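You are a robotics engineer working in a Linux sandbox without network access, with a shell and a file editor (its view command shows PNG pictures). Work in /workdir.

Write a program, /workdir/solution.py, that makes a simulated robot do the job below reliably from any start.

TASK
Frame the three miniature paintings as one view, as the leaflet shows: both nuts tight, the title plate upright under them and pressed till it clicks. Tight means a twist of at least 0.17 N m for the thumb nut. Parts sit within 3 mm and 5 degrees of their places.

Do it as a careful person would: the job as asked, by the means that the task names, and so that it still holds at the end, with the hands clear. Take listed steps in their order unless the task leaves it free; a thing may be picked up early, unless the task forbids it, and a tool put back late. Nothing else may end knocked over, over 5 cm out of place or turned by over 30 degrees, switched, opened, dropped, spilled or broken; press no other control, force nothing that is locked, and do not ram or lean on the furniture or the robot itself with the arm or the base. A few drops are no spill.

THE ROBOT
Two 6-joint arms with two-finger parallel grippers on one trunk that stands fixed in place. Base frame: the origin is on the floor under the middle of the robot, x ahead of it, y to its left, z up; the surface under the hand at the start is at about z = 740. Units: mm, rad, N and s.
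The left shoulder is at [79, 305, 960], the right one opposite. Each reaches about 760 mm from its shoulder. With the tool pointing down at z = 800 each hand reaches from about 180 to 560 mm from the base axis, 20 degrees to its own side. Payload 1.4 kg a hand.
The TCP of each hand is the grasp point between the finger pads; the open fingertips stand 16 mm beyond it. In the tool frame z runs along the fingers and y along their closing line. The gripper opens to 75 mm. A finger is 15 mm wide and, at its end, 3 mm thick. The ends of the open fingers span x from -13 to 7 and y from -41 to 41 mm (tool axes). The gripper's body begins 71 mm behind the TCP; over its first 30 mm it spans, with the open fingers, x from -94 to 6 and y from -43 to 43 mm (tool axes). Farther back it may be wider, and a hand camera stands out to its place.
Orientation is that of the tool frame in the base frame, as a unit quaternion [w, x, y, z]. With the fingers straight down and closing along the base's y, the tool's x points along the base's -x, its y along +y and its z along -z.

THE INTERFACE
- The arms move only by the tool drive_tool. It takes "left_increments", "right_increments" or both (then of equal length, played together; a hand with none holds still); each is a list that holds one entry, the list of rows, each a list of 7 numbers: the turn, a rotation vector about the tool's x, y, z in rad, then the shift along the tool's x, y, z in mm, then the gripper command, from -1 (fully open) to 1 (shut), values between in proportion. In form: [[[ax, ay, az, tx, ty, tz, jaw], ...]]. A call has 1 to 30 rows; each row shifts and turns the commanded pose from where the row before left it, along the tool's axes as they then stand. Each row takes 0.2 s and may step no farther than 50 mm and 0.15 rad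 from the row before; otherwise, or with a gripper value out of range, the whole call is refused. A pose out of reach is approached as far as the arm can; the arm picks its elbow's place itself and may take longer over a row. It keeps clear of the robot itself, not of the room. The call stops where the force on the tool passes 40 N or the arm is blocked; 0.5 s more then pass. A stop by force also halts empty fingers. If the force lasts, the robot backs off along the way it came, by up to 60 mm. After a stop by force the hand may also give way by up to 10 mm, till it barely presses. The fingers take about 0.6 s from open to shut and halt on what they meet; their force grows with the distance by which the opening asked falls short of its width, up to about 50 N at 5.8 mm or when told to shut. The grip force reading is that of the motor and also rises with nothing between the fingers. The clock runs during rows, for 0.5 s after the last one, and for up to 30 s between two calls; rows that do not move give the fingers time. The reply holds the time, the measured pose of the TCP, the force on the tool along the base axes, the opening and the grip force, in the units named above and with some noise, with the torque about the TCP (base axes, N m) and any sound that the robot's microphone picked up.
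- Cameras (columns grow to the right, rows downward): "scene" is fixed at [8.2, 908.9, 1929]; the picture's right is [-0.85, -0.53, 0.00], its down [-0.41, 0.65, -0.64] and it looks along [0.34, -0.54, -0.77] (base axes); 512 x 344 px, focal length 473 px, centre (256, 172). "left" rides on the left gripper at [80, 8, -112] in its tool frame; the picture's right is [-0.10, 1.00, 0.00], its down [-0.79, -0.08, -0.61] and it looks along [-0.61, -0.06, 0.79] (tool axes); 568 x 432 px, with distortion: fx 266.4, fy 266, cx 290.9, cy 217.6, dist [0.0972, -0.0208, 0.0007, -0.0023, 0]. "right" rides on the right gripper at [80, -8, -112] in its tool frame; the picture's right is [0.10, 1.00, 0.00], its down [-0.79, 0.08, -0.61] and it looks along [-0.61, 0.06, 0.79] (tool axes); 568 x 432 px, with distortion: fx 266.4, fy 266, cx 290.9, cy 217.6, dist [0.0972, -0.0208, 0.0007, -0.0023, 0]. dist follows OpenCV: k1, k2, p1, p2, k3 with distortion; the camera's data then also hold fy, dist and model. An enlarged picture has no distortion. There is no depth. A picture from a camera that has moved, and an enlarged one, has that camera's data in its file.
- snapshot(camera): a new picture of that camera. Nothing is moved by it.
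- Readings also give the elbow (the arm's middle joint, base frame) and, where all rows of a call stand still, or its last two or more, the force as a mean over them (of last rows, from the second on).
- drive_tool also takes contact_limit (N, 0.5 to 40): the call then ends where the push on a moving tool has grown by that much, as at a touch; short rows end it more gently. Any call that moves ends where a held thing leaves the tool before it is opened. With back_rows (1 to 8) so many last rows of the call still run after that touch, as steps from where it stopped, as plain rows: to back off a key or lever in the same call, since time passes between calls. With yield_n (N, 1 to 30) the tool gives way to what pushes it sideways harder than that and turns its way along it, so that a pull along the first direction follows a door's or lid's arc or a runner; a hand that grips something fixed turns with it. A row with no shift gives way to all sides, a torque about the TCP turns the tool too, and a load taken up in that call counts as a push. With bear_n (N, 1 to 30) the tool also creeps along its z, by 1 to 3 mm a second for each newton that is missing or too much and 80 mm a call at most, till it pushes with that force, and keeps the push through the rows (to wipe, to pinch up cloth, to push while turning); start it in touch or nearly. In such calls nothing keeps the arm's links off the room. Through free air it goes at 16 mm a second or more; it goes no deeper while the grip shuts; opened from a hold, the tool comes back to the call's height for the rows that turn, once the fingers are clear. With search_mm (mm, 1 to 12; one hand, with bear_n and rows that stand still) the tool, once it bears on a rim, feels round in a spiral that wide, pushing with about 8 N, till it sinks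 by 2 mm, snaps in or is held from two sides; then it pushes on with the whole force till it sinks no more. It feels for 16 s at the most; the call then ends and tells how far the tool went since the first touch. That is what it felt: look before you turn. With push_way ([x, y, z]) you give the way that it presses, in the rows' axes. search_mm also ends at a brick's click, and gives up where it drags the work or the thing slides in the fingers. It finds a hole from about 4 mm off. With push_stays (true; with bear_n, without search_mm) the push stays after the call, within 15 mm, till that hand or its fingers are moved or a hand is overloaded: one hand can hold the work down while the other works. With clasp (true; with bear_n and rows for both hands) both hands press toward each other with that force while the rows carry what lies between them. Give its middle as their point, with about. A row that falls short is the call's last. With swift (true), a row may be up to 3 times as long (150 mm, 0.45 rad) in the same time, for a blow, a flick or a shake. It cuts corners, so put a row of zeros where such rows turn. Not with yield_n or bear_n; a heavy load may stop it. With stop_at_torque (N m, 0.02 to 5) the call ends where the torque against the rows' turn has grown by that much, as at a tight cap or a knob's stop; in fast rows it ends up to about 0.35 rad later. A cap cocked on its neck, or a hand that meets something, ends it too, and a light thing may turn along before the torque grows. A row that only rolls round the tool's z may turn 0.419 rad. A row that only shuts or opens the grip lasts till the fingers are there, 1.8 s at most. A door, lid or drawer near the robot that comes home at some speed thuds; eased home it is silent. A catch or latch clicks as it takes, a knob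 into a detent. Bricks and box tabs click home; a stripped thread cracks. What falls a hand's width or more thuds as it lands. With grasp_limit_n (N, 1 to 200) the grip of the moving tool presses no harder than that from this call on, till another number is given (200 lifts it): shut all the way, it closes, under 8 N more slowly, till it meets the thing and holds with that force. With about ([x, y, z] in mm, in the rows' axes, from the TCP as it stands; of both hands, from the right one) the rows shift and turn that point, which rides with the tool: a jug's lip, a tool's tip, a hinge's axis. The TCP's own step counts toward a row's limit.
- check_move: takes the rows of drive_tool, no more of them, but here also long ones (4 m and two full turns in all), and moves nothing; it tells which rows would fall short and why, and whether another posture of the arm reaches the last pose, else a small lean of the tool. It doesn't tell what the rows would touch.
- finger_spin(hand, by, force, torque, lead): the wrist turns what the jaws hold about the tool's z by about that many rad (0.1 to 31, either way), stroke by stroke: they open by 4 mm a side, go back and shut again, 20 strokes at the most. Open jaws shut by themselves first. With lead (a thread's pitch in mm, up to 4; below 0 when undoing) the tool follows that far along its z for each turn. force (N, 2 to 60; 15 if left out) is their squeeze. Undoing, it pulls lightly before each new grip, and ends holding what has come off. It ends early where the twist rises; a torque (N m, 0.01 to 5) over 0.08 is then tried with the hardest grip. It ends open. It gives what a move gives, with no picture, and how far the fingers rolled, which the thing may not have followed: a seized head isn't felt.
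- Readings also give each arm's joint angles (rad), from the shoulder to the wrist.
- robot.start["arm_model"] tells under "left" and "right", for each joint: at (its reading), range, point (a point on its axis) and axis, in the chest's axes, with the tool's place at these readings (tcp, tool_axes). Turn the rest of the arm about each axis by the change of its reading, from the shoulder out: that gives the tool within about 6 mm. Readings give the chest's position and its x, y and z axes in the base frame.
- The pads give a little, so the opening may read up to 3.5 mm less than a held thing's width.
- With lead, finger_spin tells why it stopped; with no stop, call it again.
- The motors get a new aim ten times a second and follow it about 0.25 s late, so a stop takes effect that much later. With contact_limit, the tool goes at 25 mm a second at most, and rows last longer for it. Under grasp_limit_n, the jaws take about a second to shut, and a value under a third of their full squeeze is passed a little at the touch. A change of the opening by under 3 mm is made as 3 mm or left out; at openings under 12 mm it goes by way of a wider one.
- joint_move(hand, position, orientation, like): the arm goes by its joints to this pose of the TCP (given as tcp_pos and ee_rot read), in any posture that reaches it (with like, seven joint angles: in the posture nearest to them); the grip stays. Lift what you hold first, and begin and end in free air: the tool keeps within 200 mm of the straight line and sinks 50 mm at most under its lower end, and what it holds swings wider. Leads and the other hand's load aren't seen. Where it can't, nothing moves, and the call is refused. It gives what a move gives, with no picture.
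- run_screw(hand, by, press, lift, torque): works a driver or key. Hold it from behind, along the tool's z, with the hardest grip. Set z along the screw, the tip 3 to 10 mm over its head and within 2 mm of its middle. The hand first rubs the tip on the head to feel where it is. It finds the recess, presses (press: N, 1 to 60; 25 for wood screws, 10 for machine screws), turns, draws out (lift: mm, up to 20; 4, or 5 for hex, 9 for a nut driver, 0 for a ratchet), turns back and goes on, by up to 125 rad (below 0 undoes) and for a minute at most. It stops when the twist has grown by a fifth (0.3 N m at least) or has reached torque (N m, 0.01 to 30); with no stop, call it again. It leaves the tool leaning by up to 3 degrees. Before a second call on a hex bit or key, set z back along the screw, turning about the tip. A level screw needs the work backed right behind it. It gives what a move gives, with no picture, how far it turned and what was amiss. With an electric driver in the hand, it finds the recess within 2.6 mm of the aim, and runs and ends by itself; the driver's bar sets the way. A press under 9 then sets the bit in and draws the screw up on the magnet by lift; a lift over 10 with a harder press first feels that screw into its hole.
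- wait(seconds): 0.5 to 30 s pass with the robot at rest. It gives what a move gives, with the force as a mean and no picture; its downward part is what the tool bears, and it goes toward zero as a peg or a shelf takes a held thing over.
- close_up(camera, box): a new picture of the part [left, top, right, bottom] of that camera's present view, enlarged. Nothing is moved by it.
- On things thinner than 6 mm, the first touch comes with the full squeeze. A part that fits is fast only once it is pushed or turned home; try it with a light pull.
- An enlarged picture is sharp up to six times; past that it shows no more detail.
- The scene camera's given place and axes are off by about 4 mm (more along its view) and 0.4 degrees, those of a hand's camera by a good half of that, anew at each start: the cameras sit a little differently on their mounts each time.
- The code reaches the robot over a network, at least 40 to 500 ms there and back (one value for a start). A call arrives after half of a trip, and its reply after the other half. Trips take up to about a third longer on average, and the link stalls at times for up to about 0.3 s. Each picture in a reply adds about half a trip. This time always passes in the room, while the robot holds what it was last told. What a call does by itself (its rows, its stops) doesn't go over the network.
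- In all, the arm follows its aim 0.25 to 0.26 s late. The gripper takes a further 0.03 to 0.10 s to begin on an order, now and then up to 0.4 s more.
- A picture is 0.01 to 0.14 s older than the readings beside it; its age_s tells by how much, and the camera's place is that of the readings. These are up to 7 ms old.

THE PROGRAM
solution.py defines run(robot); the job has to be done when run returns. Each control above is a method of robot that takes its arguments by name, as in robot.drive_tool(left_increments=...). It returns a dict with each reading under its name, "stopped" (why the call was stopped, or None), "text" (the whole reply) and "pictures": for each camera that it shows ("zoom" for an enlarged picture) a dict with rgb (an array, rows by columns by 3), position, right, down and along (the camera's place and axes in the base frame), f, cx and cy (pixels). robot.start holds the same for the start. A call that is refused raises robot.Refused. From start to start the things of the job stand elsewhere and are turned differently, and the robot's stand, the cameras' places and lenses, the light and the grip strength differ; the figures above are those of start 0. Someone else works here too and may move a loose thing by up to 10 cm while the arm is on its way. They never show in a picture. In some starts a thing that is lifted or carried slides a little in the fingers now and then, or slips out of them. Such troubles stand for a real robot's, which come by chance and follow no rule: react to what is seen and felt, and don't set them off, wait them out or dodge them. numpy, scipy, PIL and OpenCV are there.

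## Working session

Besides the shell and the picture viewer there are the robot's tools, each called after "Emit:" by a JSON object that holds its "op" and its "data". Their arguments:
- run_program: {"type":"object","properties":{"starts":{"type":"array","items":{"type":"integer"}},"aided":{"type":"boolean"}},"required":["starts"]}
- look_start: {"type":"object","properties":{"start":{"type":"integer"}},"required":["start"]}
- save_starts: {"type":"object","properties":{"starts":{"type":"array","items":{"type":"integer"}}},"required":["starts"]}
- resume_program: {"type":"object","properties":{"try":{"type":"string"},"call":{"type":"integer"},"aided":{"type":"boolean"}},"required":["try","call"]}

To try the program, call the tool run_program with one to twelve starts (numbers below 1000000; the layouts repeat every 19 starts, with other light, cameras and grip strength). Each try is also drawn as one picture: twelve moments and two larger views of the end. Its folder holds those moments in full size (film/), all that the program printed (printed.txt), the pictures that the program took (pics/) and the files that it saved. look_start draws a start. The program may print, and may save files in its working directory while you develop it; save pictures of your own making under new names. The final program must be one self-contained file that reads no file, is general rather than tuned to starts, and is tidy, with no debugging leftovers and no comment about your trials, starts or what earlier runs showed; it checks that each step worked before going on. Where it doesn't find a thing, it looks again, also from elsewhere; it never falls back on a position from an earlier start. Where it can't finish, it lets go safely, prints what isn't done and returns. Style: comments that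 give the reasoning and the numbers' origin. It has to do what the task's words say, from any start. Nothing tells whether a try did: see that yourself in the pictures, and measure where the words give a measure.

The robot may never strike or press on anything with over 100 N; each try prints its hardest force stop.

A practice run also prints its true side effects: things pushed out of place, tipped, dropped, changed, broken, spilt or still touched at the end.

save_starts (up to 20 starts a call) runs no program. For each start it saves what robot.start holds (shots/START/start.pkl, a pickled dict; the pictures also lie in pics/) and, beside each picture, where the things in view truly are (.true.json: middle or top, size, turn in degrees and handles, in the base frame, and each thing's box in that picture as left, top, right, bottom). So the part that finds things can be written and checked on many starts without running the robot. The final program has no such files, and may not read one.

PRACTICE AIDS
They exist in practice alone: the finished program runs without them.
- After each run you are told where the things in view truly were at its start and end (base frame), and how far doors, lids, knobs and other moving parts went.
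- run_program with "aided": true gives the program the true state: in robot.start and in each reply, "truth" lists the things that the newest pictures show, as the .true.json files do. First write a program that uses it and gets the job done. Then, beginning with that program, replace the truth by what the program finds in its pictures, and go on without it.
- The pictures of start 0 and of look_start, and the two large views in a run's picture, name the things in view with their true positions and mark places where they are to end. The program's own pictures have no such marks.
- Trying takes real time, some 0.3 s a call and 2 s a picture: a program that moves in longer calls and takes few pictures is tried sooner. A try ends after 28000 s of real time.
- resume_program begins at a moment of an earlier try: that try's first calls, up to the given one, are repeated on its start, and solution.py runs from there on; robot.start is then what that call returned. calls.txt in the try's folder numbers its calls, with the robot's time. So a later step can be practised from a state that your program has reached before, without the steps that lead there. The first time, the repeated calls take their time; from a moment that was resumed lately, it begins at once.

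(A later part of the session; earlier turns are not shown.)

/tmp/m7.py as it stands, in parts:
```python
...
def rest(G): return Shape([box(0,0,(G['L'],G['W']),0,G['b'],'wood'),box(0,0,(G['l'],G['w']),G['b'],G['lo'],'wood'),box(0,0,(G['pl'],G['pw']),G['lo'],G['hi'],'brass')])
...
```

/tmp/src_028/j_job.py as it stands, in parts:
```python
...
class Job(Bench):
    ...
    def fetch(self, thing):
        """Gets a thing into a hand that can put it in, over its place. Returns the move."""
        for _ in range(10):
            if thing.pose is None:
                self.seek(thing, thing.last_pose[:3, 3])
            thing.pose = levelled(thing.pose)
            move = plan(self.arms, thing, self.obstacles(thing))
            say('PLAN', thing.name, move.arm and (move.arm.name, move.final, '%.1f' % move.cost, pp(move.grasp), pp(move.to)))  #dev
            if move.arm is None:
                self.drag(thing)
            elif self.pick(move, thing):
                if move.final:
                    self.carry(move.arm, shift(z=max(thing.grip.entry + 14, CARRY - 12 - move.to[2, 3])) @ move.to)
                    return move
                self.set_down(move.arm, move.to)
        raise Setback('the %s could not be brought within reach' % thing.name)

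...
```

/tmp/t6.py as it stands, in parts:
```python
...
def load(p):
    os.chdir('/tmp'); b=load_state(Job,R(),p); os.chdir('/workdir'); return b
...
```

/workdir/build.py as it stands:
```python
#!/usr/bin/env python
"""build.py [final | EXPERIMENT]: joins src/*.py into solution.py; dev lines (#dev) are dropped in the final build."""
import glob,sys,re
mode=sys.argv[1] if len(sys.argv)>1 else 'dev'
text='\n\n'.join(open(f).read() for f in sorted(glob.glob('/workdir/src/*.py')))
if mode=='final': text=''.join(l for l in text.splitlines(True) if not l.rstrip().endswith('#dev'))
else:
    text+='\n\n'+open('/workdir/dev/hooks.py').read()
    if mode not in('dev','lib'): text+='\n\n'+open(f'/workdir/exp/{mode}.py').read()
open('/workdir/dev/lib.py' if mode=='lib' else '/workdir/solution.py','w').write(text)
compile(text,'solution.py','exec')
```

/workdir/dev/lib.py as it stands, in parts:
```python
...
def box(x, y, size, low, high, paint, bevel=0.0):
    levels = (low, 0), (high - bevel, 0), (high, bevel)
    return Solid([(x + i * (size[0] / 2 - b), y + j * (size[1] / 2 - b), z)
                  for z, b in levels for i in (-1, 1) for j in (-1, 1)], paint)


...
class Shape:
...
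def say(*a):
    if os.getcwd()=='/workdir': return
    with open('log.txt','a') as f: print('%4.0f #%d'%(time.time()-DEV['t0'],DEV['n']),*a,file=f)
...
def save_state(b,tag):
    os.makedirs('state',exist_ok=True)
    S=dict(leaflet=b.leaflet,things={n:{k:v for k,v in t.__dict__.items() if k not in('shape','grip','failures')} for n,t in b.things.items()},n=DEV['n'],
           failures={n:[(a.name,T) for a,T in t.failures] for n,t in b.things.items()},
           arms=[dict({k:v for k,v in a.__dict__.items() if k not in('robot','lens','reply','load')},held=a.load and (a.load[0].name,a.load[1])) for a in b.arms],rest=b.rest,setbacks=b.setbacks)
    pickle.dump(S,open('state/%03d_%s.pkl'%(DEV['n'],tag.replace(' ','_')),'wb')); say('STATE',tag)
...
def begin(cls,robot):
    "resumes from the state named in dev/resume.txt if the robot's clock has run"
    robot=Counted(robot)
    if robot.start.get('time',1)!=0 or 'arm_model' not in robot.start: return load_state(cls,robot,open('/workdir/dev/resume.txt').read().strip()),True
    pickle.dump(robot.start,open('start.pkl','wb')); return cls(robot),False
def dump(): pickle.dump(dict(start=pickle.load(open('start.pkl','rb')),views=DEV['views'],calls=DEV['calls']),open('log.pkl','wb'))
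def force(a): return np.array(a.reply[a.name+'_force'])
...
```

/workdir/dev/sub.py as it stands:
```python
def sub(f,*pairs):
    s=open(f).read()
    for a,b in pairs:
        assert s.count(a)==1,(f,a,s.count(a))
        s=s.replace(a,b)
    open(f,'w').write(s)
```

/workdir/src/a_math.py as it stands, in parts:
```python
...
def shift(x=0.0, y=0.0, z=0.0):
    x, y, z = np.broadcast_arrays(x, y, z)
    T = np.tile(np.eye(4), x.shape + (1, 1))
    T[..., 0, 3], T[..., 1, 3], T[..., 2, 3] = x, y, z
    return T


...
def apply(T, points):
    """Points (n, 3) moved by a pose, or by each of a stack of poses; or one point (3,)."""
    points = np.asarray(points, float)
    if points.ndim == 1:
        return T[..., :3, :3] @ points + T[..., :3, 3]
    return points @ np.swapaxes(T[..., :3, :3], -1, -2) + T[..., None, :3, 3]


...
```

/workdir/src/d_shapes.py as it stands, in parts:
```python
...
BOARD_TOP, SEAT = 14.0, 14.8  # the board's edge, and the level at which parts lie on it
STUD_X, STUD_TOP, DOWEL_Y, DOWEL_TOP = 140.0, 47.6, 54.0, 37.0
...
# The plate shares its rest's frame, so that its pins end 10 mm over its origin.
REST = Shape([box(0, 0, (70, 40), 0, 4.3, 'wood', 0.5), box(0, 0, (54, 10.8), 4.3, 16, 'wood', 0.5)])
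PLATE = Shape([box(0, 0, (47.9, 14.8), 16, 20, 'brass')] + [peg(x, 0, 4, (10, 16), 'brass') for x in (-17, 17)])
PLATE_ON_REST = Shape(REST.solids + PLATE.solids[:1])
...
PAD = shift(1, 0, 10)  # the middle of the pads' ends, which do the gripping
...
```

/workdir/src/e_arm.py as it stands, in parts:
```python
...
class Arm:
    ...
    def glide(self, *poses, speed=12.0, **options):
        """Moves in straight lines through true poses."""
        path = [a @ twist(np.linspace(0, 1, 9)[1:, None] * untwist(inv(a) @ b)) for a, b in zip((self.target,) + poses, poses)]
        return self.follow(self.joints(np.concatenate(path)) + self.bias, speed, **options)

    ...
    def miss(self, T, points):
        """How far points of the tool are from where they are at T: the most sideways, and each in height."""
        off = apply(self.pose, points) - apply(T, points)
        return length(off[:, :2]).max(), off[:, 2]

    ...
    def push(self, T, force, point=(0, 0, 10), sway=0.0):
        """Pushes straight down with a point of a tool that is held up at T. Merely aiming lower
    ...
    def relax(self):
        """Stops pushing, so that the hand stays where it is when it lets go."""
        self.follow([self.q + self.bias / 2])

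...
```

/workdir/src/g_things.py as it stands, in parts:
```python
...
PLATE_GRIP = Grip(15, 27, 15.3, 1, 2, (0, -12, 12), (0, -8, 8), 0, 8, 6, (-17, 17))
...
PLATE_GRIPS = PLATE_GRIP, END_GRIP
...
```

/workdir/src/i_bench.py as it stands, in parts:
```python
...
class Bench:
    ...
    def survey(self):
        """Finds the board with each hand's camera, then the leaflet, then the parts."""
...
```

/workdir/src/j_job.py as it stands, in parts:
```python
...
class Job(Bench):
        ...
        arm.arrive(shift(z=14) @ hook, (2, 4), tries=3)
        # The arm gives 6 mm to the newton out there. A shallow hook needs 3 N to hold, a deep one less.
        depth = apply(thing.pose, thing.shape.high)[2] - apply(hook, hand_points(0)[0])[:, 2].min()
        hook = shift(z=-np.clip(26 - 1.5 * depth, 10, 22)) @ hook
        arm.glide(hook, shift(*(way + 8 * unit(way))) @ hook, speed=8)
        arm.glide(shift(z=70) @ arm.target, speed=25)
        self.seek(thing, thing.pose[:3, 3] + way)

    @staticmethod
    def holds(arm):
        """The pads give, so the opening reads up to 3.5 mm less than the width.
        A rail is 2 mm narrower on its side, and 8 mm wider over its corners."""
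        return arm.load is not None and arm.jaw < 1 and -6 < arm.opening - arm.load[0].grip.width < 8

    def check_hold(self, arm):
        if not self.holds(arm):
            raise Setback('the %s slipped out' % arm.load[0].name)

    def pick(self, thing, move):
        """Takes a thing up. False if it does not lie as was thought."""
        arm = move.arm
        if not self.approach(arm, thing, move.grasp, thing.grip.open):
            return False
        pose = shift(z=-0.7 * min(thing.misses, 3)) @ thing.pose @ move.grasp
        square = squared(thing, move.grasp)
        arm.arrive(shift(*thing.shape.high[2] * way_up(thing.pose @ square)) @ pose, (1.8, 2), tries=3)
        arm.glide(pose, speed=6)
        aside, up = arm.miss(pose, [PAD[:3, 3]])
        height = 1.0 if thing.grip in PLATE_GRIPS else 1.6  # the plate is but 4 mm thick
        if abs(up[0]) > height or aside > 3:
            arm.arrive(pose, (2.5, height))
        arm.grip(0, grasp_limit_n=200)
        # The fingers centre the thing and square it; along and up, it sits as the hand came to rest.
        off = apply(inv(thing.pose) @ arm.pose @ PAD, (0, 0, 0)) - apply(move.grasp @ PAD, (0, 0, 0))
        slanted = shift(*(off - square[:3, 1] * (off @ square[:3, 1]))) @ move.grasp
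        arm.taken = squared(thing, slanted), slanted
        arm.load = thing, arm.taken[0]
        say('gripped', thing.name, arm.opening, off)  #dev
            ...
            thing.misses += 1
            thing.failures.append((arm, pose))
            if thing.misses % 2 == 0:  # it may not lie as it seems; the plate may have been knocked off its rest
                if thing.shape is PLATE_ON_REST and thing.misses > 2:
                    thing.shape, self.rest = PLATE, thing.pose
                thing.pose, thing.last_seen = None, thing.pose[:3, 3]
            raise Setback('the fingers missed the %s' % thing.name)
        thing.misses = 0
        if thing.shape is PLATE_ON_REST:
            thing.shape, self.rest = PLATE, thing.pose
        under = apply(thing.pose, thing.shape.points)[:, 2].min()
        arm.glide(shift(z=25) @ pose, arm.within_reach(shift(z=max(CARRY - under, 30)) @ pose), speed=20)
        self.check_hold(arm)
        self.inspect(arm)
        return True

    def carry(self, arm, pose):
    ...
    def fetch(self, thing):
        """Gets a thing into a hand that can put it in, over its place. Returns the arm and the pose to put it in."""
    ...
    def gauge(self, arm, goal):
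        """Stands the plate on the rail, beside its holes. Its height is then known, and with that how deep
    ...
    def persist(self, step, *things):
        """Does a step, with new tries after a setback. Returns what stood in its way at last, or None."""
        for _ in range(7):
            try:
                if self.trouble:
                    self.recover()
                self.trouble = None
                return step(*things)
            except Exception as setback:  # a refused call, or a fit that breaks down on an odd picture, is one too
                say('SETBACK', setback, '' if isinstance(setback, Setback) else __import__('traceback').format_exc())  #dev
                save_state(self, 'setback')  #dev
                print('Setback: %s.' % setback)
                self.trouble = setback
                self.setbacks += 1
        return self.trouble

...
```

```bash
cd /workdir && cat > /tmp/e.py <<'EOF'
import sys
sys.path.insert(0,'/workdir/dev')
from sub import sub
sub('src/d_shapes.py', ('''REST = Shape([box(0, 0, (70, 40), 0, 4.3, 'wood', 0.5), box(0, 0, (54, 10.8), 4.3, 16, 'wood', 0.5)])''',
'''REST_FOOT = 4.3
REST = Shape([box(0, 0, (70, 40), 0, REST_FOOT, 'wood', 0.5), box(0, 0, (54, 10.8), REST_FOOT, 16, 'wood', 0.5)])'''))
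sub('src/j_job.py', ('''    def pick(self, thing, move):
''','''    @staticmethod
    def feel_rest(arm, pose):
        """Sets the open fingertips on the foot of the plate's rest. Returns how much higher that is than was thought:
        so far from the board, sight and readings may be off by the plate's whole thickness."""
        foot = shift(z=REST_FOOT - PLATE_GRIP.floor) @ pose
        arm.glide(shift(z=-5) @ foot, speed=4)
        say('foot glide', apply(arm.pose, PAD[:3, 3]) - apply(foot, PAD[:3, 3]), force(arm))  #dev
        arm.push(shift(z=arm.height(foot)) @ foot, 1.5)
        say('foot push', apply(arm.pose, PAD[:3, 3]) - apply(foot, PAD[:3, 3]), force(arm))  #dev
        rise = arm.height(foot)
        arm.relax()
        return rise if rise < 7 else 0  # else a finger stands on the plate

    def pick(self, thing, move):
'''),
('''        arm.glide(pose, speed=6)
        aside, up = arm.miss(pose, [PAD[:3, 3]])
        height = 1.0 if thing.grip in PLATE_GRIPS else 1.6  # the plate is but 4 mm thick
''','''        if thing.shape is PLATE_ON_REST:
            thing.pose = shift(z=self.feel_rest(arm, thing.pose @ move.grasp)) @ thing.pose
            pose = thing.pose @ move.grasp
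        else:
            arm.glide(pose, speed=6)
        aside, up = arm.miss(pose, [PAD[:3, 3]])
        height = 1.0 if thing.grip in PLATE_GRIPS else 1.6  # the plate is but 4 mm thick
'''),
('''        for _ in range(7):
            try:''','''        for _ in range(10):
            try:'''))
EOF
./py /tmp/e.py
cat > exp/feel.py <<'EOF'
def run(robot):
    b,resumed=begin(Job,robot)
    try:
        trouble=b.persist(b.survey); save_state(b,'survey')
        t=b.things['plate']
        t.goal=shift(0,-DOWEL_Y,BOARD_TOP-16)
        def step():
            arm,goal=b.fetch(t)
            b.gauge(arm,goal)
        b.persist(step)
        print(*[l[:150] for l in open('log.txt') if any(k in l for k in('foot','gripped plate','gauge'))],sep='')
    finally: dump(); save_state(b,'end')
EOF
./build.py feel; grep -h gauge runs/043_start21[2-4]/log.txt | cut -c1-200
```

```text
1730 #552 gauge -1.3 below -0.5 [-0.2 -3.3 1.3 | -0.8 2.3 0.1] [('title plate', [423.0, -208.0, 780.0], -90.0, 1)]
1736 #589 gauge -1.0 below 2.0 [0.5 1.3 1.0 | -0.0 0.9 -0.2] [('title plate', [477.0, -209.0, 780.0], -91.0, 0)]
2023 #638 gauge -1.6 below -1.8 [2.4 0.7 1.6 | -0.2 -1.5 -0.1] [('title plate', [476.0, -107.0, 780.0], -90.0, 1)]
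```

```bash
cd /workdir && cat > /tmp/e.py <<'EOF'
import sys
sys.path.insert(0,'/workdir/dev')
from sub import sub
sub('src/j_job.py', ('''            thing.pose = shift(z=self.feel_rest(arm, thing.pose @ move.grasp)) @ thing.pose
            pose = thing.pose @ move.grasp
''','''            rise = shift(z=self.feel_rest(arm, thing.pose @ move.grasp))
            thing.pose, pose = rise @ thing.pose, rise @ pose
'''))
EOF
./py /tmp/e.py; ./build.py feel
```

```text
(no output)
```

Emit:
{"op": "run_program", "data": {"starts": [1007,135,213,243,208,203,217,132,230,207,211,113], "aided": true}}

```text
start 1007: the program ran to its end; ended at 145 s after 67 calls; force stops 0; side effects: tr title is still touched; picture: runs/045_start1007/film.png
truly, at the start (base frame, mm): miniature painting middle [445.0, 426.0, 748.0], turned -34.0 degrees; miniature painting middle [363.0, -283.0, 748.0], turned 96.0 degrees; miniature painting middle [550.0, 333.0, 748.0], turned 69.0 degrees; marked long frame rail middle [751.0, -395.0, 750.0], turned 118.0 degrees; long frame rail middle [709.0, 356.0, 750.0], turned 92.0 degrees; short frame rail middle [418.0, 218.0, 750.0], turned -27.0 degrees; short frame rail middle [534.0, -269.0, 750.0], turned -13.0 degrees; thumb nut middle [583.0, 247.0, 747.0], turned 166.0 degrees; thumb nut middle [449.0, 526.0, 747.0], turned -96.0 degrees; title plate middle [570.0, -381.0, 755.0], turned -92.0 degrees; backing board middle [580.0, 0.0, 767.0], turned -90.0 degrees
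truly, at the end (base frame, mm): miniature painting middle [445.0, 426.0, 748.0], turned -34.0 degrees; miniature painting middle [363.0, -283.0, 748.0], turned 96.0 degrees; miniature painting middle [550.0, 333.0, 748.0], turned 69.0 degrees; marked long frame rail middle [751.0, -395.0, 750.0], turned 118.0 degrees; long frame rail middle [709.0, 356.0, 750.0], turned 92.0 degrees; short frame rail middle [418.0, 218.0, 750.0], turned -27.0 degrees; short frame rail middle [534.0, -269.0, 750.0], turned -13.0 degrees; thumb nut middle [583.0, 247.0, 747.0], turned 166.0 degrees; thumb nut middle [449.0, 526.0, 747.0], turned -96.0 degrees; title plate middle [519.0, -20.0, 765.0], turned -90.0 degrees; backing board middle [580.0, 0.0, 767.0], turned -90.0 degrees; leaflet middle [887.0, 28.0, 873.0], turned -93.0 degrees
 218 #49 foot glide [-0.29  2.3  -3.52] [ 4.2 -0.9  0.5]
 220 #50 foot push [ 0.13  1.47 -4.85] [ 2.8 -0.4  2. ]
 229 #54 gripped plate 13.7 [0.25 2.62 2.49]
 266 #65 gauge 2.0 below -0.2 [3.5 -2.9 -1.6 | -1.1 1.4 -0.2] [('title plate', [520.0, -20.0, 760.0], -90.0, 8)]

start 135: the program ran to its end; ended at 182 s after 111 calls; force stops 0; side effects: tr title is still touched; picture: runs/045_start135/film.png
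truly, at the start (base frame, mm): miniature painting middle [481.0, 230.0, 748.0], turned 11.0 degrees; miniature painting middle [700.0, -247.0, 748.0], turned 114.0 degrees; miniature painting middle [320.0, 52.0, 748.0], turned -130.0 degrees; marked long frame rail middle [762.0, -480.0, 750.0], turned -93.0 degrees; long frame rail middle [734.0, 266.0, 750.0], turned -42.0 degrees; short frame rail middle [560.0, 195.0, 750.0], turned -100.0 degrees; short frame rail middle [446.0, -357.0, 750.0], turned 2.0 degrees; thumb nut middle [583.0, 369.0, 747.0], turned -173.0 degrees; title plate middle [355.0, -464.0, 755.0], turned -67.0 degrees; plate rest middle [355.0, -464.0, 748.0], turned -67.0 degrees
truly, at the end (base frame, mm): miniature painting middle [481.0, 230.0, 748.0], turned 11.0 degrees; miniature painting middle [700.0, -247.0, 748.0], turned 114.0 degrees; miniature painting middle [320.0, 52.0, 748.0], turned -130.0 degrees; marked long frame rail middle [762.0, -480.0, 750.0], turned -93.0 degrees; long frame rail middle [734.0, 266.0, 750.0], turned -42.0 degrees; short frame rail middle [560.0, 195.0, 750.0], turned -100.0 degrees; short frame rail middle [446.0, -357.0, 750.0], turned 2.0 degrees; thumb nut middle [583.0, 369.0, 747.0], turned -173.0 degrees; thumb nut middle [576.0, 322.0, 747.0], turned 32.0 degrees; title plate middle [472.0, -106.0, 766.0], turned -90.0 degrees; backing board middle [530.0, -100.0, 767.0], turned -90.0 degrees; leaflet middle [856.0, -83.0, 873.0], turned -88.0 degrees; plate rest middle [354.0, -463.0, 748.0], turned -67.0 degrees
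Setback: the plate lay too deep in the fingers.
Setback: the plate lay too deep in the fingers.
 207 #47 foot glide [ 1.61  1.34 -2.35] [0.  0.4 0. ]
 209 #48 foot push [ 1.73  1.44 -3.43] [-0.6  1.4  2. ]
 217 #52 gripped plate 14.1 [-0.    0.05 -1.58]
 243 #62 gauge 1.0 below 3.0 [-1.5 -2.5 -1.0 | 0.1 0.2 0.1] [('title plate', [473.0, -105.0, 760.0], -90.0, 2)]
 268 #75 gripped plate 14.1 [ 0.16 -0.11 -1.21]
 287 #85 gauge 3.3 below 5.3 [-2.7 -4.2 -3.3 | -0.6 -0.2 0.3] [('title plate', [472.0, -107.0, 761.0], -89.0, 4)]
 308 #99 gripped plate 13.7 [ 0.62  0.31 -0.08]
 326 #109 gauge -0.3 below 0.4 [-3.2 -0.5 0.3 | 0.3 0.2 0.5] [('title plate', [475.0, -104.0, 760.0], -90.0, 2)]

start 213: the program ran to its end; ended at 191 s after 112 calls; force stops 0; side effects: tr title is still touched; picture: runs/045_start213/film.png
truly, at the start (base frame, mm): miniature painting middle [557.0, 217.0, 748.0], turned -175.0 degrees; miniature painting middle [400.0, -404.0, 748.0], turned -108.0 degrees; miniature painting middle [486.0, 53.0, 748.0], turned -2.0 degrees; marked long frame rail middle [756.0, -561.0, 750.0], turned -106.0 degrees; long frame rail middle [461.0, 297.0, 750.0], turned -174.0 degrees; short frame rail middle [310.0, 208.0, 750.0], turned 33.0 degrees; short frame rail middle [275.0, -400.0, 750.0], turned 52.0 degrees; thumb nut middle [584.0, 86.0, 747.0], turned 3.0 degrees; thumb nut middle [472.0, -5.0, 747.0], turned -85.0 degrees; title plate middle [513.0, -594.0, 755.0], turned -63.0 degrees; backing board middle [530.0, -200.0, 767.0], turned -90.0 degrees
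truly, at the end (base frame, mm): miniature painting middle [557.0, 217.0, 748.0], turned -175.0 degrees; miniature painting middle [400.0, -404.0, 748.0], turned -108.0 degrees; miniature painting middle [486.0, 53.0, 748.0], turned -2.0 degrees; marked long frame rail middle [756.0, -561.0, 750.0], turned -106.0 degrees; long frame rail middle [461.0, 297.0, 750.0], turned -174.0 degrees; short frame rail middle [310.0, 208.0, 750.0], turned 33.0 degrees; short frame rail middle [275.0, -400.0, 750.0], turned 52.0 degrees; thumb nut middle [472.0, -5.0, 747.0], turned -85.0 degrees; title plate middle [475.0, -211.0, 768.0], turned -90.0 degrees; backing board middle [530.0, -200.0, 767.0], turned -90.0 degrees; leaflet middle [820.0, -168.0, 873.0], turned -92.0 degrees; plate rest middle [511.0, -591.0, 748.0], turned -63.0 degrees
Setback: the plate lay too deep in the fingers.
Setback: the plate lay too deep in the fingers.
 225 #48 foot glide [-0.46 -1.   -5.05] [-1.  1.  1.]
 226 #49 foot push [-0.72 -1.4  -6.12] [ 2.5 -1.5  2. ]
 238 #55 gripped plate 13.8 [-1.46  0.01 -1.85]
 273 #66 gauge 3.8 below 6.3 [-0.2 1.4 -3.8 | -0.2 0.1 0.1] [('title plate', [477.0, -202.0, 760.0], -90.0, 1)]
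 296 #78 gripped plate 13.8 [ 0.09 -1.39 -2.41]
 316 #88 gauge 1.5 below 4.7 [2.1 -1.2 -1.5 | -0.4 1.5 -0.3] [('title plate', [475.0, -210.0, 760.0], -91.0, 1)]
 333 #100 gripped plate 13.8 [-0.43 -0.38  1.22]
 353 #110 gauge 2.5 below 2.1 [1.8 -1.6 -2.5 | -0.5 -0.9 0.2] [('title plate', [475.0, -210.0, 761.0], -91.0, 4)]

start 243: the program ran to its end; ended at 401 s after 220 calls; force stops 0; side effects: none; picture: runs/045_start243/film.png
truly, at the start (base frame, mm): miniature painting middle [373.0, 78.0, 748.0], turned -53.0 degrees; miniature painting middle [518.0, -558.0, 748.0], turned -18.0 degrees; miniature painting middle [360.0, 210.0, 748.0], turned 71.0 degrees; marked long frame rail middle [596.0, -537.0, 750.0], turned -90.0 degrees; long frame rail middle [527.0, 268.0, 750.0], turned 90.0 degrees; short frame rail middle [250.0, 11.0, 750.0], turned -136.0 degrees; short frame rail middle [296.0, -461.0, 750.0], turned 146.0 degrees; thumb nut middle [461.0, 32.0, 747.0], turned -99.0 degrees; thumb nut middle [474.0, 211.0, 747.0], turned -16.0 degrees; title plate middle [473.0, -446.0, 755.0], turned -95.0 degrees; plate rest middle [473.0, -446.0, 748.0], turned -95.0 degrees; backing board middle [480.0, -200.0, 767.0], turned -90.0 degrees
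truly, at the end (base frame, mm): miniature painting middle [373.0, 78.0, 748.0], turned -53.0 degrees; miniature painting middle [518.0, -558.0, 748.0], turned -18.0 degrees; miniature painting middle [360.0, 210.0, 748.0], turned 71.0 degrees; marked long frame rail middle [596.0, -537.0, 750.0], turned -90.0 degrees; long frame rail middle [527.0, 268.0, 750.0], turned 90.0 degrees; short frame rail middle [250.0, 11.0, 750.0], turned -136.0 degrees; short frame rail middle [296.0, -461.0, 750.0], turned 146.0 degrees; thumb nut middle [461.0, 32.0, 747.0], turned -99.0 degrees; thumb nut middle [474.0, 211.0, 747.0], turned -16.0 degrees; title plate middle [435.0, -206.0, 762.0], turned -92.0 degrees; backing board middle [480.0, -200.0, 767.0], turned -90.0 degrees; leaflet middle [766.0, -255.0, 873.0], turned -98.0 degrees
Setback: the plate lay too deep in the fingers.
Setback: the plate lay too deep in the fingers.
Setback: the plate lay too deep in the fingers.
Setback: the plate lay too deep in the fingers.
Setback: the plate lay too deep in the fingers.
Setback: the plate lay too deep in the fingers.
Setback: the fingers missed the plate.
Setback: the fingers missed the plate.
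Setback: the plate cannot be gripped where it lies.
Setback: the plate cannot be gripped where it lies.
 227 #48 foot glide [ 0.45  2.39 -4.54] [ 0.7 -1.2  0.9]
 228 #49 foot push [ 0.95  0.49 -6.92] [2.2 0.4 2.6]
 235 #52 gripped plate 13.7 [1.44 0.24 0.36]
 272 #63 gauge 3.5 below 3.9 [0.8 1.7 -3.5 | -0.3 -0.6 -0.0] [('title plate', [428.0, -209.0, 761.0], -90.0, 3)]
 295 #76 gripped plate 13.8 [ 0.1  -0.48 -1.5 ]
 325 #87 gauge 2.5 below 4.8 [-1.7 1.7 -2.5 | -0.1 -1.2 0.2] [('title plate', [428.0, -207.0, 761.0], -90.0, 3)]
 350 #101 gripped plate 13.7 [-0.16 -0.81 -0.19]
 373 #111 gauge 2.6 below 3.8 [-2.5 -0.6 -2.6 | 0.2 2.3 -0.1] [('title plate', [425.0, -206.0, 760.0], -90.0, 2)]
 393 #123 gripped plate 13.7 [ 0.62 -0.78 -1.4 ]
 413 #133 gauge 1.4 below 3.6 [-3.0 0.3 -1.4 | 0.0 1.6 -0.1] [('title plate', [426.0, -205.0, 760.0], -90.0, 1)]
 431 #146 gripped plate 13.8 [ 1.25 -1.2  -0.3 ]
 449 #156 gauge 3.1 below 4.3 [-3.1 0.4 -3.1 | 0.1 2.1 0.1] [('title plate', [426.0, -206.0, 760.0], -89.0, 4)]
 464 #169 gripped plate 13.7 [ 1.15 -0.16  0.53]
 480 #179 gauge 3.1 below 3.3 [-2.8 0.9 -3.1 | 0.2 -0.7 0.2] [('title plate', [427.0, -206.0, 761.0], -90.0, 3)]
 494 #192 gripped plate 0.0 [0.12 0.98 3.08]
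 508 #202 gripped plate 2.9 [0.11 6.15 4.37]

start 208: the program ran to its end; ended at 140 s after 64 calls; force stops 0; side effects: tr title is still touched; picture: runs/045_start208/film.png
truly, at the start (base frame, mm): miniature painting middle [464.0, 267.0, 748.0], turned 30.0 degrees; miniature painting middle [306.0, -228.0, 748.0], turned 70.0 degrees; miniature painting middle [661.0, 181.0, 748.0], turned 100.0 degrees; marked long frame rail middle [573.0, -570.0, 750.0], turned -3.0 degrees; long frame rail middle [572.0, 292.0, 750.0], turned -78.0 degrees; short frame rail middle [321.0, 106.0, 750.0], turned -63.0 degrees; short frame rail middle [248.0, -396.0, 750.0], turned -83.0 degrees; thumb nut middle [539.0, 97.0, 747.0], turned 159.0 degrees; thumb nut middle [749.0, 261.0, 747.0], turned 83.0 degrees; title plate middle [529.0, -401.0, 755.0], turned -72.0 degrees; plate rest middle [529.0, -401.0, 748.0], turned -72.0 degrees; backing board middle [480.0, -100.0, 767.0], turned -90.0 degrees
truly, at the end (base frame, mm): miniature painting middle [464.0, 267.0, 748.0], turned 30.0 degrees; miniature painting middle [306.0, -228.0, 748.0], turned 70.0 degrees; miniature painting middle [661.0, 181.0, 748.0], turned 100.0 degrees; marked long frame rail middle [573.0, -570.0, 750.0], turned -3.0 degrees; long frame rail middle [572.0, 292.0, 750.0], turned -78.0 degrees; short frame rail middle [321.0, 106.0, 750.0], turned -63.0 degrees; short frame rail middle [248.0, -396.0, 750.0], turned -83.0 degrees; thumb nut middle [539.0, 97.0, 747.0], turned 159.0 degrees; thumb nut middle [749.0, 261.0, 747.0], turned 83.0 degrees; title plate middle [422.0, -107.0, 765.0], turned -90.0 degrees; backing board middle [480.0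, -100.0, 767.0], turned -90.0 degrees; leaflet middle [740.0, -182.0, 873.0], turned -78.0 degrees
 222 #47 foot glide [0.63 0.19 0.28] [-2.4  0.8  2.6]
 224 #48 foot push [ 0.33 -0.72  0.35] [-0.2  0.5  2.5]
 232 #52 gripped plate 13.8 [ 1.17  0.44 -0.02]
 266 #62 gauge -2.7 below -2.3 [0.1 -2.7 2.7 | -0.2 0.2 0.1] [('title plate', [423.0, -106.0, 761.0], -90.0, 3)]

start 203: the program ran to its end; ended at 132 s after 64 calls; force stops 0; side effects: tr title is still touched; picture: runs/045_start203/film.png
truly, at the start (base frame, mm): miniature painting middle [487.0, 291.0, 748.0], turned -164.0 degrees; miniature painting middle [280.0, -267.0, 748.0], turned -52.0 degrees; miniature painting middle [229.0, 33.0, 748.0], turned -125.0 degrees; marked long frame rail middle [553.0, -666.0, 750.0], turned -78.0 degrees; long frame rail middle [586.0, 124.0, 750.0], turned -85.0 degrees; short frame rail middle [514.0, 74.0, 750.0], turned -84.0 degrees; short frame rail middle [289.0, -550.0, 750.0], turned -120.0 degrees; thumb nut middle [348.0, -154.0, 747.0], turned 23.0 degrees; thumb nut middle [384.0, 24.0, 747.0], turned -121.0 degrees; title plate middle [427.0, -492.0, 755.0], turned -93.0 degrees; plate rest middle [427.0, -492.0, 748.0], turned -93.0 degrees; backing board middle [480.0, -200.0, 767.0], turned -90.0 degrees
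truly, at the end (base frame, mm): miniature painting middle [487.0, 291.0, 748.0], turned -164.0 degrees; miniature painting middle [280.0, -267.0, 748.0], turned -52.0 degrees; miniature painting middle [229.0, 33.0, 748.0], turned -125.0 degrees; marked long frame rail middle [553.0, -666.0, 750.0], turned -78.0 degrees; long frame rail middle [586.0, 124.0, 750.0], turned -85.0 degrees; short frame rail middle [514.0, 74.0, 750.0], turned -84.0 degrees; short frame rail middle [289.0, -550.0, 750.0], turned -120.0 degrees; thumb nut middle [348.0, -154.0, 747.0], turned 23.0 degrees; thumb nut middle [384.0, 24.0, 747.0], turned -121.0 degrees; title plate middle [426.0, -206.0, 765.0], turned -90.0 degrees; backing board middle [480.0, -200.0, 767.0], turned -90.0 degrees; plate rest middle [426.0, -490.0, 748.0], turned -93.0 degrees; leaflet middle [794.0, -135.0, 873.0], turned -83.0 degrees
 215 #48 foot glide [-0.25 -0.16 -0.29] [-4.9  3.5  4.4]
 217 #49 foot push [-0.06 -0.47 -0.14] [-1.2  1.3  3.2]
 223 #52 gripped plate 14.0 [-0.2   0.32 -0.01]
 250 #62 gauge -2.0 below -1.9 [-1.9 1.9 2.0 | 0.1 1.2 0.2] [('title plate', [428.0, -206.0, 761.0], -90.0, 2)]

start 217: the program ran to its end; ended at 187 s after 89 calls; force stops 0; side effects: tr title is still touched; picture: runs/045_start217/film.png
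truly, at the start (base frame, mm): miniature painting middle [348.0, -10.0, 748.0], turned 94.0 degrees; miniature painting middle [351.0, -269.0, 748.0], turned -65.0 degrees; miniature painting middle [498.0, 444.0, 748.0], turned -86.0 degrees; marked long frame rail middle [669.0, -456.0, 750.0], turned -95.0 degrees; long frame rail middle [635.0, 344.0, 750.0], turned 99.0 degrees; short frame rail middle [766.0, 260.0, 750.0], turned -107.0 degrees; short frame rail middle [566.0, -373.0, 750.0], turned -97.0 degrees; thumb nut middle [559.0, 236.0, 747.0], turned -118.0 degrees; thumb nut middle [407.0, 358.0, 747.0], turned 2.0 degrees; backing board middle [530.0, -50.0, 767.0], turned -90.0 degrees
truly, at the end (base frame, mm): miniature painting middle [348.0, -10.0, 748.0], turned 94.0 degrees; miniature painting middle [351.0, -269.0, 748.0], turned -65.0 degrees; miniature painting middle [498.0, 444.0, 748.0], turned -86.0 degrees; marked long frame rail middle [669.0, -456.0, 750.0], turned -95.0 degrees; long frame rail middle [635.0, 344.0, 750.0], turned 99.0 degrees; short frame rail middle [766.0, 260.0, 750.0], turned -107.0 degrees; thumb nut middle [559.0, 236.0, 747.0], turned -118.0 degrees; thumb nut middle [407.0, 358.0, 747.0], turned 2.0 degrees; title plate middle [476.0, -58.0, 762.0], turned -90.0 degrees; backing board middle [530.0, -50.0, 767.0], turned -90.0 degrees; leaflet middle [815.0, -53.0, 873.0], turned -97.0 degrees; plate rest middle [487.0, -431.0, 748.0], turned -68.0 degrees
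 303 #72 foot glide [ 0.25  1.17 -0.58] [-8.9  4.9  2.3]
 305 #73 foot push [ 0.44  0.78 -0.12] [-0.6  1.1  2.8]
 310 #76 gripped plate 13.8 [-0.3  -0.31 -0.23]
 338 #87 gauge -2.4 below -1.5 [-0.9 1.4 2.4 | -0.2 0.5 -0.2] [('title plate', [477.0, -57.0, 760.0], -90.0, 1)]

start 132: the program ran to its end; ended at 137 s after 64 calls; force stops 0; side effects: tr title is still touched; picture: runs/045_start132/film.png
truly, at the start (base frame, mm): miniature painting middle [464.0, 267.0, 748.0], turned 30.0 degrees; miniature painting middle [306.0, -228.0, 748.0], turned 70.0 degrees; miniature painting middle [661.0, 181.0, 748.0], turned 100.0 degrees; marked long frame rail middle [573.0, -570.0, 750.0], turned -3.0 degrees; long frame rail middle [572.0, 292.0, 750.0], turned -78.0 degrees; short frame rail middle [321.0, 106.0, 750.0], turned -63.0 degrees; short frame rail middle [248.0, -396.0, 750.0], turned -83.0 degrees; thumb nut middle [539.0, 97.0, 747.0], turned 159.0 degrees; title plate middle [529.0, -401.0, 755.0], turned -72.0 degrees; backing board middle [480.0, -100.0, 767.0], turned -90.0 degrees; plate rest middle [529.0, -401.0, 748.0], turned -72.0 degrees; leaflet middle [740.0, -182.0, 873.0], turned -78.0 degrees
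truly, at the end (base frame, mm): miniature painting middle [464.0, 267.0, 748.0], turned 30.0 degrees; miniature painting middle [306.0, -228.0, 748.0], turned 70.0 degrees; miniature painting middle [661.0, 181.0, 748.0], turned 100.0 degrees; marked long frame rail middle [573.0, -570.0, 750.0], turned -3.0 degrees; long frame rail middle [572.0, 292.0, 750.0], turned -78.0 degrees; short frame rail middle [321.0, 106.0, 750.0], turned -63.0 degrees; short frame rail middle [248.0, -396.0, 750.0], turned -83.0 degrees; thumb nut middle [539.0, 97.0, 747.0], turned 159.0 degrees; title plate middle [423.0, -106.0, 764.0], turned -90.0 degrees; backing board middle [480.0, -100.0, 767.0], turned -90.0 degrees; leaflet middle [740.0, -182.0, 873.0], turned -78.0 degrees; plate rest middle [524.0, -402.0, 748.0], turned -71.0 degrees
 204 #48 foot glide [ 0.58 -0.17 -0.17] [-1.1  0.9  2.6]
 206 #49 foot push [-0.49  0.09  0.12] [-0.5  0.2  2.4]
 212 #52 gripped plate 13.9 [ 0.25 -0.48 -0.72]
 248 #62 gauge -2.4 below -0.0 [-2.3 -0.2 2.5 | 0.1 4.0 -0.2] [('title plate', [425.0, -105.0, 760.0], -90.0, 0)]

start 230: the program ran to its end; ended at 128 s after 65 calls; force stops 0; side effects: tr title is still touched; picture: runs/045_start230/film.png
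truly, at the start (base frame, mm): miniature painting middle [481.0, 230.0, 748.0], turned 11.0 degrees; miniature painting middle [700.0, -247.0, 748.0], turned 114.0 degrees; miniature painting middle [320.0, 52.0, 748.0], turned -130.0 degrees; marked long frame rail middle [762.0, -480.0, 750.0], turned -93.0 degrees; long frame rail middle [734.0, 266.0, 750.0], turned -42.0 degrees; short frame rail middle [560.0, 195.0, 750.0], turned -100.0 degrees; short frame rail middle [446.0, -357.0, 750.0], turned 2.0 degrees; thumb nut middle [583.0, 369.0, 747.0], turned -173.0 degrees; thumb nut middle [576.0, 322.0, 747.0], turned 32.0 degrees; title plate middle [355.0, -464.0, 755.0], turned -67.0 degrees; plate rest middle [355.0, -464.0, 748.0], turned -67.0 degrees
truly, at the end (base frame, mm): miniature painting middle [481.0, 230.0, 748.0], turned 11.0 degrees; miniature painting middle [700.0, -247.0, 748.0], turned 114.0 degrees; miniature painting middle [320.0, 52.0, 748.0], turned -130.0 degrees; marked long frame rail middle [762.0, -480.0, 750.0], turned -93.0 degrees; long frame rail middle [734.0, 266.0, 750.0], turned -42.0 degrees; short frame rail middle [560.0, 195.0, 750.0], turned -100.0 degrees; short frame rail middle [446.0, -357.0, 750.0], turned 2.0 degrees; thumb nut middle [583.0, 369.0, 747.0], turned -173.0 degrees; thumb nut middle [576.0, 322.0, 747.0], turned 32.0 degrees; title plate middle [472.0, -109.0, 761.0], turned -90.0 degrees; backing board middle [530.0, -100.0, 767.0], turned -90.0 degrees; plate rest middle [353.0, -462.0, 748.0], turned -67.0 degrees; leaflet middle [856.0, -83.0, 873.0], turned -88.0 degrees
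 220 #48 foot glide [ 0.13 -1.13  0.09] [-0.8  1.8  3.5]
 222 #49 foot push [-0.39 -0.9  -0.06] [ 0.3 -1.   2.9]
 228 #52 gripped plate 14.1 [ 0.08 -0.12  0.33]
 262 #63 gauge -0.9 below -1.5 [-0.5 -0.9 0.9 | 0.3 4.9 0.5] [('title plate', [475.0, -108.0, 760.0], -90.0, 1)]

start 207: the program ran to its end; ended at 133 s after 64 calls; force stops 0; side effects: tr title is still touched; picture: runs/045_start207/film.png
truly, at the start (base frame, mm): miniature painting middle [530.0, 231.0, 748.0], turned 144.0 degrees; miniature painting middle [704.0, -375.0, 748.0], turned -145.0 degrees; miniature painting middle [728.0, 360.0, 748.0], turned 178.0 degrees; marked long frame rail middle [545.0, -342.0, 750.0], turned -101.0 degrees; long frame rail middle [535.0, 457.0, 750.0], turned -92.0 degrees; short frame rail middle [384.0, 240.0, 750.0], turned 27.0 degrees; short frame rail middle [312.0, -275.0, 750.0], turned -82.0 degrees; thumb nut middle [467.0, 328.0, 747.0], turned 87.0 degrees; thumb nut middle [419.0, 402.0, 747.0], turned -41.0 degrees; title plate middle [455.0, -307.0, 755.0], turned -97.0 degrees; backing board middle [480.0, 0.0, 767.0], turned -90.0 degrees; plate rest middle [455.0, -307.0, 748.0], turned -97.0 degrees
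truly, at the end (base frame, mm): miniature painting middle [530.0, 231.0, 748.0], turned 144.0 degrees; miniature painting middle [704.0, -375.0, 748.0], turned -145.0 degrees; miniature painting middle [728.0, 360.0, 748.0], turned 178.0 degrees; marked long frame rail middle [545.0, -342.0, 750.0], turned -101.0 degrees; long frame rail middle [535.0, 457.0, 750.0], turned -92.0 degrees; short frame rail middle [384.0, 240.0, 750.0], turned 27.0 degrees; short frame rail middle [312.0, -275.0, 750.0], turned -82.0 degrees; thumb nut middle [467.0, 328.0, 747.0], turned 87.0 degrees; thumb nut middle [419.0, 402.0, 747.0], turned -41.0 degrees; title plate middle [423.0, -3.0, 764.0], turned -90.0 degrees; backing board middle [480.0, 0.0, 767.0], turned -90.0 degrees; leaflet middle [711.0, 29.0, 873.0], turned -89.0 degrees; plate rest middle [451.0, -307.0, 748.0], turned -97.0 degrees
 210 #47 foot glide [-0.03  1.03  1.53] [-0.4 -0.3  3.2]
 212 #48 foot push [-0.96  0.54  1.51] [ 0.2 -1.7  1.5]
 219 #52 gripped plate 13.9 [ 0.36 -0.63 -1.05]
 245 #62 gauge -3.8 below -1.7 [-2.4 -1.5 3.8 | 0.2 0.5 -0.3] [('title plate', [424.0, -2.0, 760.0], -90.0, 1)]

start 211: the program ran to its end; ended at 140 s after 65 calls; force stops 0; side effects: tr title is still touched; picture: runs/045_start211/film.png
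truly, at the start (base frame, mm): miniature painting middle [481.0, 230.0, 748.0], turned 11.0 degrees; miniature painting middle [700.0, -247.0, 748.0], turned 114.0 degrees; miniature painting middle [320.0, 52.0, 748.0], turned -130.0 degrees; marked long frame rail middle [762.0, -480.0, 750.0], turned -93.0 degrees; long frame rail middle [734.0, 266.0, 750.0], turned -42.0 degrees; short frame rail middle [560.0, 195.0, 750.0], turned -100.0 degrees; short frame rail middle [446.0, -357.0, 750.0], turned 2.0 degrees; thumb nut middle [583.0, 369.0, 747.0], turned -173.0 degrees; thumb nut middle [576.0, 322.0, 747.0], turned 32.0 degrees; title plate middle [355.0, -464.0, 755.0], turned -67.0 degrees; backing board middle [530.0, -100.0, 767.0], turned -90.0 degrees; plate rest middle [355.0, -464.0, 748.0], turned -67.0 degrees
truly, at the end (base frame, mm): miniature painting middle [481.0, 230.0, 748.0], turned 11.0 degrees; miniature painting middle [700.0, -247.0, 748.0], turned 114.0 degrees; miniature painting middle [320.0, 52.0, 748.0], turned -130.0 degrees; marked long frame rail middle [762.0, -480.0, 750.0], turned -93.0 degrees; long frame rail middle [734.0, 266.0, 750.0], turned -42.0 degrees; short frame rail middle [560.0, 195.0, 750.0], turned -100.0 degrees; short frame rail middle [446.0, -357.0, 750.0], turned 2.0 degrees; thumb nut middle [583.0, 369.0, 747.0], turned -173.0 degrees; thumb nut middle [576.0, 322.0, 747.0], turned 32.0 degrees; title plate middle [470.0, -108.0, 762.0], turned -90.0 degrees; backing board middle [530.0, -100.0, 767.0], turned -90.0 degrees; plate rest middle [354.0, -462.0, 748.0], turned -68.0 degrees; leaflet middle [856.0, -83.0, 873.0], turned -88.0 degrees
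 221 #49 foot glide [1.15 0.91 1.23] [ 4.6 -3.7  1.6]
 223 #50 foot push [0.07 1.57 1.19] [ 1.8 -1.9  2.2]
 230 #53 gripped plate 13.8 [0.28 0.5  0.1 ]
 264 #63 gauge -2.0 below -1.8 [-1.1 -1.8 2.0 | 0.0 0.4 0.2] [('title plate', [474.0, -106.0, 761.0], -90.0, 2)]

start 113: the program ran to its end; ended at 142 s after 64 calls; force stops 0; side effects: tr title is still touched; picture: runs/045_start113/film.png
truly, at the start (base frame, mm): miniature painting middle [464.0, 267.0, 748.0], turned 30.0 degrees; miniature painting middle [306.0, -228.0, 748.0], turned 70.0 degrees; miniature painting middle [661.0, 181.0, 748.0], turned 100.0 degrees; marked long frame rail middle [573.0, -570.0, 750.0], turned -3.0 degrees; long frame rail middle [572.0, 292.0, 750.0], turned -78.0 degrees; short frame rail middle [321.0, 106.0, 750.0], turned -63.0 degrees; short frame rail middle [248.0, -396.0, 750.0], turned -83.0 degrees; thumb nut middle [539.0, 97.0, 747.0], turned 159.0 degrees; thumb nut middle [749.0, 261.0, 747.0], turned 83.0 degrees; title plate middle [529.0, -401.0, 755.0], turned -72.0 degrees; backing board middle [480.0, -100.0, 767.0], turned -90.0 degrees; plate rest middle [529.0, -401.0, 748.0], turned -72.0 degrees; leaflet middle [740.0, -182.0, 873.0], turned -78.0 degrees
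truly, at the end (base frame, mm): miniature painting middle [464.0, 267.0, 748.0], turned 30.0 degrees; miniature painting middle [306.0, -228.0, 748.0], turned 70.0 degrees; miniature painting middle [661.0, 181.0, 748.0], turned 100.0 degrees; marked long frame rail middle [573.0, -570.0, 750.0], turned -3.0 degrees; long frame rail middle [572.0, 292.0, 750.0], turned -78.0 degrees; short frame rail middle [321.0, 106.0, 750.0], turned -63.0 degrees; short frame rail middle [248.0, -396.0, 750.0], turned -83.0 degrees; thumb nut middle [539.0, 97.0, 747.0], turned 159.0 degrees; title plate middle [425.0, -105.0, 766.0], turned -90.0 degrees; backing board middle [480.0, -100.0, 767.0], turned -90.0 degrees; leaflet middle [740.0, -182.0, 873.0], turned -78.0 degrees; plate rest middle [525.0, -402.0, 748.0], turned -72.0 degrees
 230 #48 foot glide [ 0.91 -0.11 -0.65] [ 2.9 -0.1  1.5]
 233 #49 foot push [ 0.03 -0.89 -1.59] [0.4 0.4 2. ]
 239 #52 gripped plate 13.9 [ 0.09 -0.81 -0.65]
 275 #62 gauge -1.0 below 1.1 [-2.5 1.2 1.0 | -0.3 0.0 -0.4] [('title plate', [427.0, -105.0, 761.0], -90.0, 4)]
```

```bash
cd /workdir && grep -n -B1 -A12 "def fit_fingers" src/e_arm.py | grep "#dev"; for s in 1007 135 213 243 113 208 203 217 132 230 207 211; do echo "== $s $(grep -h -i -E "finger" runs/045_start$s/log.txt | grep -v SETB | head -3 | cut -c1-120 | tr '\n' '|')"; done; ls runs/045_start243/fits | head -8
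cat > /tmp/a.py <<'EOF'
import pickle,glob,numpy as np,sys
sys.path.insert(0,'dev')
np.set_printoptions(precision=1,suppress=True,linewidth=170)
for s in '1007 135 213 243 113 208 203 217 132 230 207 211'.split():
    out=[]
    for f in [sorted(glob.glob(f'runs/045_start{s}/state/*survey.pkl'))[0]]+sorted(glob.glob(f'runs/04[0-3]_start{s}/state/*end.pkl')):
        S=pickle.load(open(f,'rb')); a=S['arms'][1]; e=a['errors']
        print(s,f[5:8],'mount',e[18:21],e[21:]*57.3,'prior',a['prior_mean'][18:21],'off',e[:6]*57.3,'sag',(e[6:12]*57.3).round(2)[1:5]*10,len(a['sightings']))
EOF
./py /tmp/a.py
```

```text
104-        show_fit(fit, 'fingers')  #dev
== 1007 
== 135 
== 213 
== 243 
== 113 
== 208 
== 203 
== 217 
== 132 
== 230 
== 207 
== 211 
014_fingers.jpg
028_fingers.jpg
029_board.jpg
031_board.jpg
033_board.jpg
035_board.jpg
038_board.jpg
040_board.jpg
1007 045 mount [-3.5  2.7 -0.4] [0.  0.1 0. ] prior [-4.6  3.2 -0.2] off [-0.   0.3  0.  -2.3  0.1 -0.9] sag [0.3 0.4 2.3 3.8] 8
135 045 mount [-0.5  0.6  2.1] [ 0.1  0.2 -0. ] prior [-1.8  0.3  2.2] off [ 0.   0.  -0.2  0.2 -0.4  3.8] sag [0.8 0.3 2.3 3.9] 8
135 041 mount [0.3 0.7 0.2] [0.3 0.2 0.2] prior [-4.2  0.3 -1.1] off [-0.   0.3  0.1 -0.5 -0.5  3.9] sag [ 0.5  1.1 -0.5  1.7] 48
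213 045 mount [0.3 0.8 1.1] [ 0.1 -0.1  0.1] prior [-0.1  0.9  1.1] off [ 0.  -0.3 -0.6  1.4 -1.5  0.8] sag [0.7 0.1 2.6 4.8] 7
213 043 mount [0.5 0.7 2.1] [ 0.1 -0.   0.1] prior [-0.2  0.9  1.2] off [ 0.   0.  -0.8  1.  -1.6  0.6] sag [0.5 1.1 2.3 5.6] 63
243 045 mount [-6.2 -3.1 -0.3] [ 0.  -0.1 -0.1] prior [-7.5 -3.6 -0.4] off [-0.   0.  -1.  -0.9 -3.4  2.4] sag [0.6 0.2 1.4 4.8] 8
243 043 mount [-4.9 -2.3  2.1] [-0.1 -0.1 -0.1] prior [-7.4 -3.6 -0.4] off [ 0.  -0.3 -0.7 -1.8 -3.5  2.5] sag [0.7 1.4 1.7 8.9] 67
113 045 mount [-2.1 -0.2  2.6] [ 0.  -0.1  0. ] prior [-2.1 -1.2  2.6] off [-0.   0.6  0.6  0.7  1.3 -1.2] sag [0.5 0.4 5.1 5.9] 8
113 040 mount [-2.9 -0.2 -0.4] [ 0.3 -0.1 -0. ] prior [-4.6 -1.3 -0.8] off [ 0.  -0.   0.1  1.6  1.4 -1.3] sag [0.5 0.8 2.9 1.5] 15
113 041 mount [-1.4  0.7  2.7] [0.1 0.  0. ] prior [-2.2 -1.3  2.4] off [-0.  -2.2  1.3  0.5  1.1 -0.9] sag [ 1.4  0.4  7.7 14.3] 90
208 045 mount [ 1.5  1.5 -0.6] [-0.  -0.   0.2] prior [ 2.1  2.  -0.6] off [-0.   0.4  0.4  1.   1.5 -1. ] sag [0.4 0.6 5.6 6.1] 8
208 042 mount [ 1.6  0.7 -1.4] [-0.  -0.   0.1] prior [ 2.1  2.1 -0.4] off [-0.  -0.2  0.4  1.1  1.3 -1.2] sag [0.7 0.9 6.5 9.6] 53
203 045 mount [ 3.2  2.6 -1.2] [0.1 0.1 0.4] prior [ 4.4  2.7 -1.1] off [-0.   0.2 -0.2  1.1  2.1  3.3] sag [0.5 0.2 4.6 6.5] 7
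203 042 mount [ 2.2  1.8 -1.7] [-0.2  0.2  0.1] prior [ 4.3  2.7 -1.6] off [-0.   0.4 -0.9  1.1  1.9  2.8] sag [ 0.5  1.5  4.3 10.8] 61
217 045 mount [3.8 3.7 0.2] [-0.1 -0.1 -0. ] prior [0. 0. 0.] off [ 0.   0.3  0.  -1.5  1.   1.4] sag [0.5 0.3 3.6 5.2] 8
217 043 mount [3.6 3.9 2. ] [-0.  -0.1 -0. ] prior [0. 0. 0.] off [-0.   0.6  0.3 -2.3  1.   1.3] sag [ 0.5  1.3  3.6 11.2] 53
132 045 mount [ 2.1 -2.7  0.7] [ 0.1 -0.   0.1] prior [ 2.4 -3.2  0.6] off [-0.   0.5  0.   1.6  1.4 -1.4] sag [0.6 0.2 5.8 6.3] 8
132 041 mount [ 2.  -2.9 -0.4] [0.  0.1 0.1] prior [ 2.5 -3.2  0.7] off [-0.   0.5  0.1  1.   1.2 -1.5] sag [0.5 1.2 6.2 9.9] 60
230 045 mount [2.  2.6 0.1] [-0.1 -0.1  0.3] prior [2.6 2.8 0.2] off [ 0.   0.5  0.  -0.3 -0.3  4.1] sag [0.5 0.4 3.8 6.1] 8
230 043 mount [1.8 1.8 1.3] [-0.2 -0.   0.1] prior [2.8 2.9 1.4] off [ 0.  -0.3  0.8 -0.7 -0.4  3.7] sag [ 0.7  0.6  3.3 12. ] 65
207 045 mount [ 2.3 -2.3  0.8] [-0.   0.3  0.2] prior [ 2.3 -2.1  0.8] off [ 0.   0.5  0.2  0.4  2.4 -4.1] sag [0.5 0.7 5.  5.3] 8
207 042 mount [ 2.8 -2.   0.4] [-0.1  0.5  0.2] prior [ 2.3 -2.1  0.7] off [ 0.   2.2 -0.3  0.2  2.1 -4.3] sag [-0.   1.   3.3 13.3] 63
211 045 mount [1.2 0.2 2.8] [-0.   0.1  0.2] prior [ 1.5 -0.3  2.9] off [ 0.   0.3  0.5 -0.7 -0.3  4.1] sag [0.6 0.5 4.9 6. ] 8
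211 042 mount [1.5 0.5 3.2] [-0.   0.1  0.3] prior [ 1.5 -0.3  2.9] off [-0.   0.6  0.5 -1.  -0.4  4. ] sag [ 0.4  1.   5.6 14.8] 59
```

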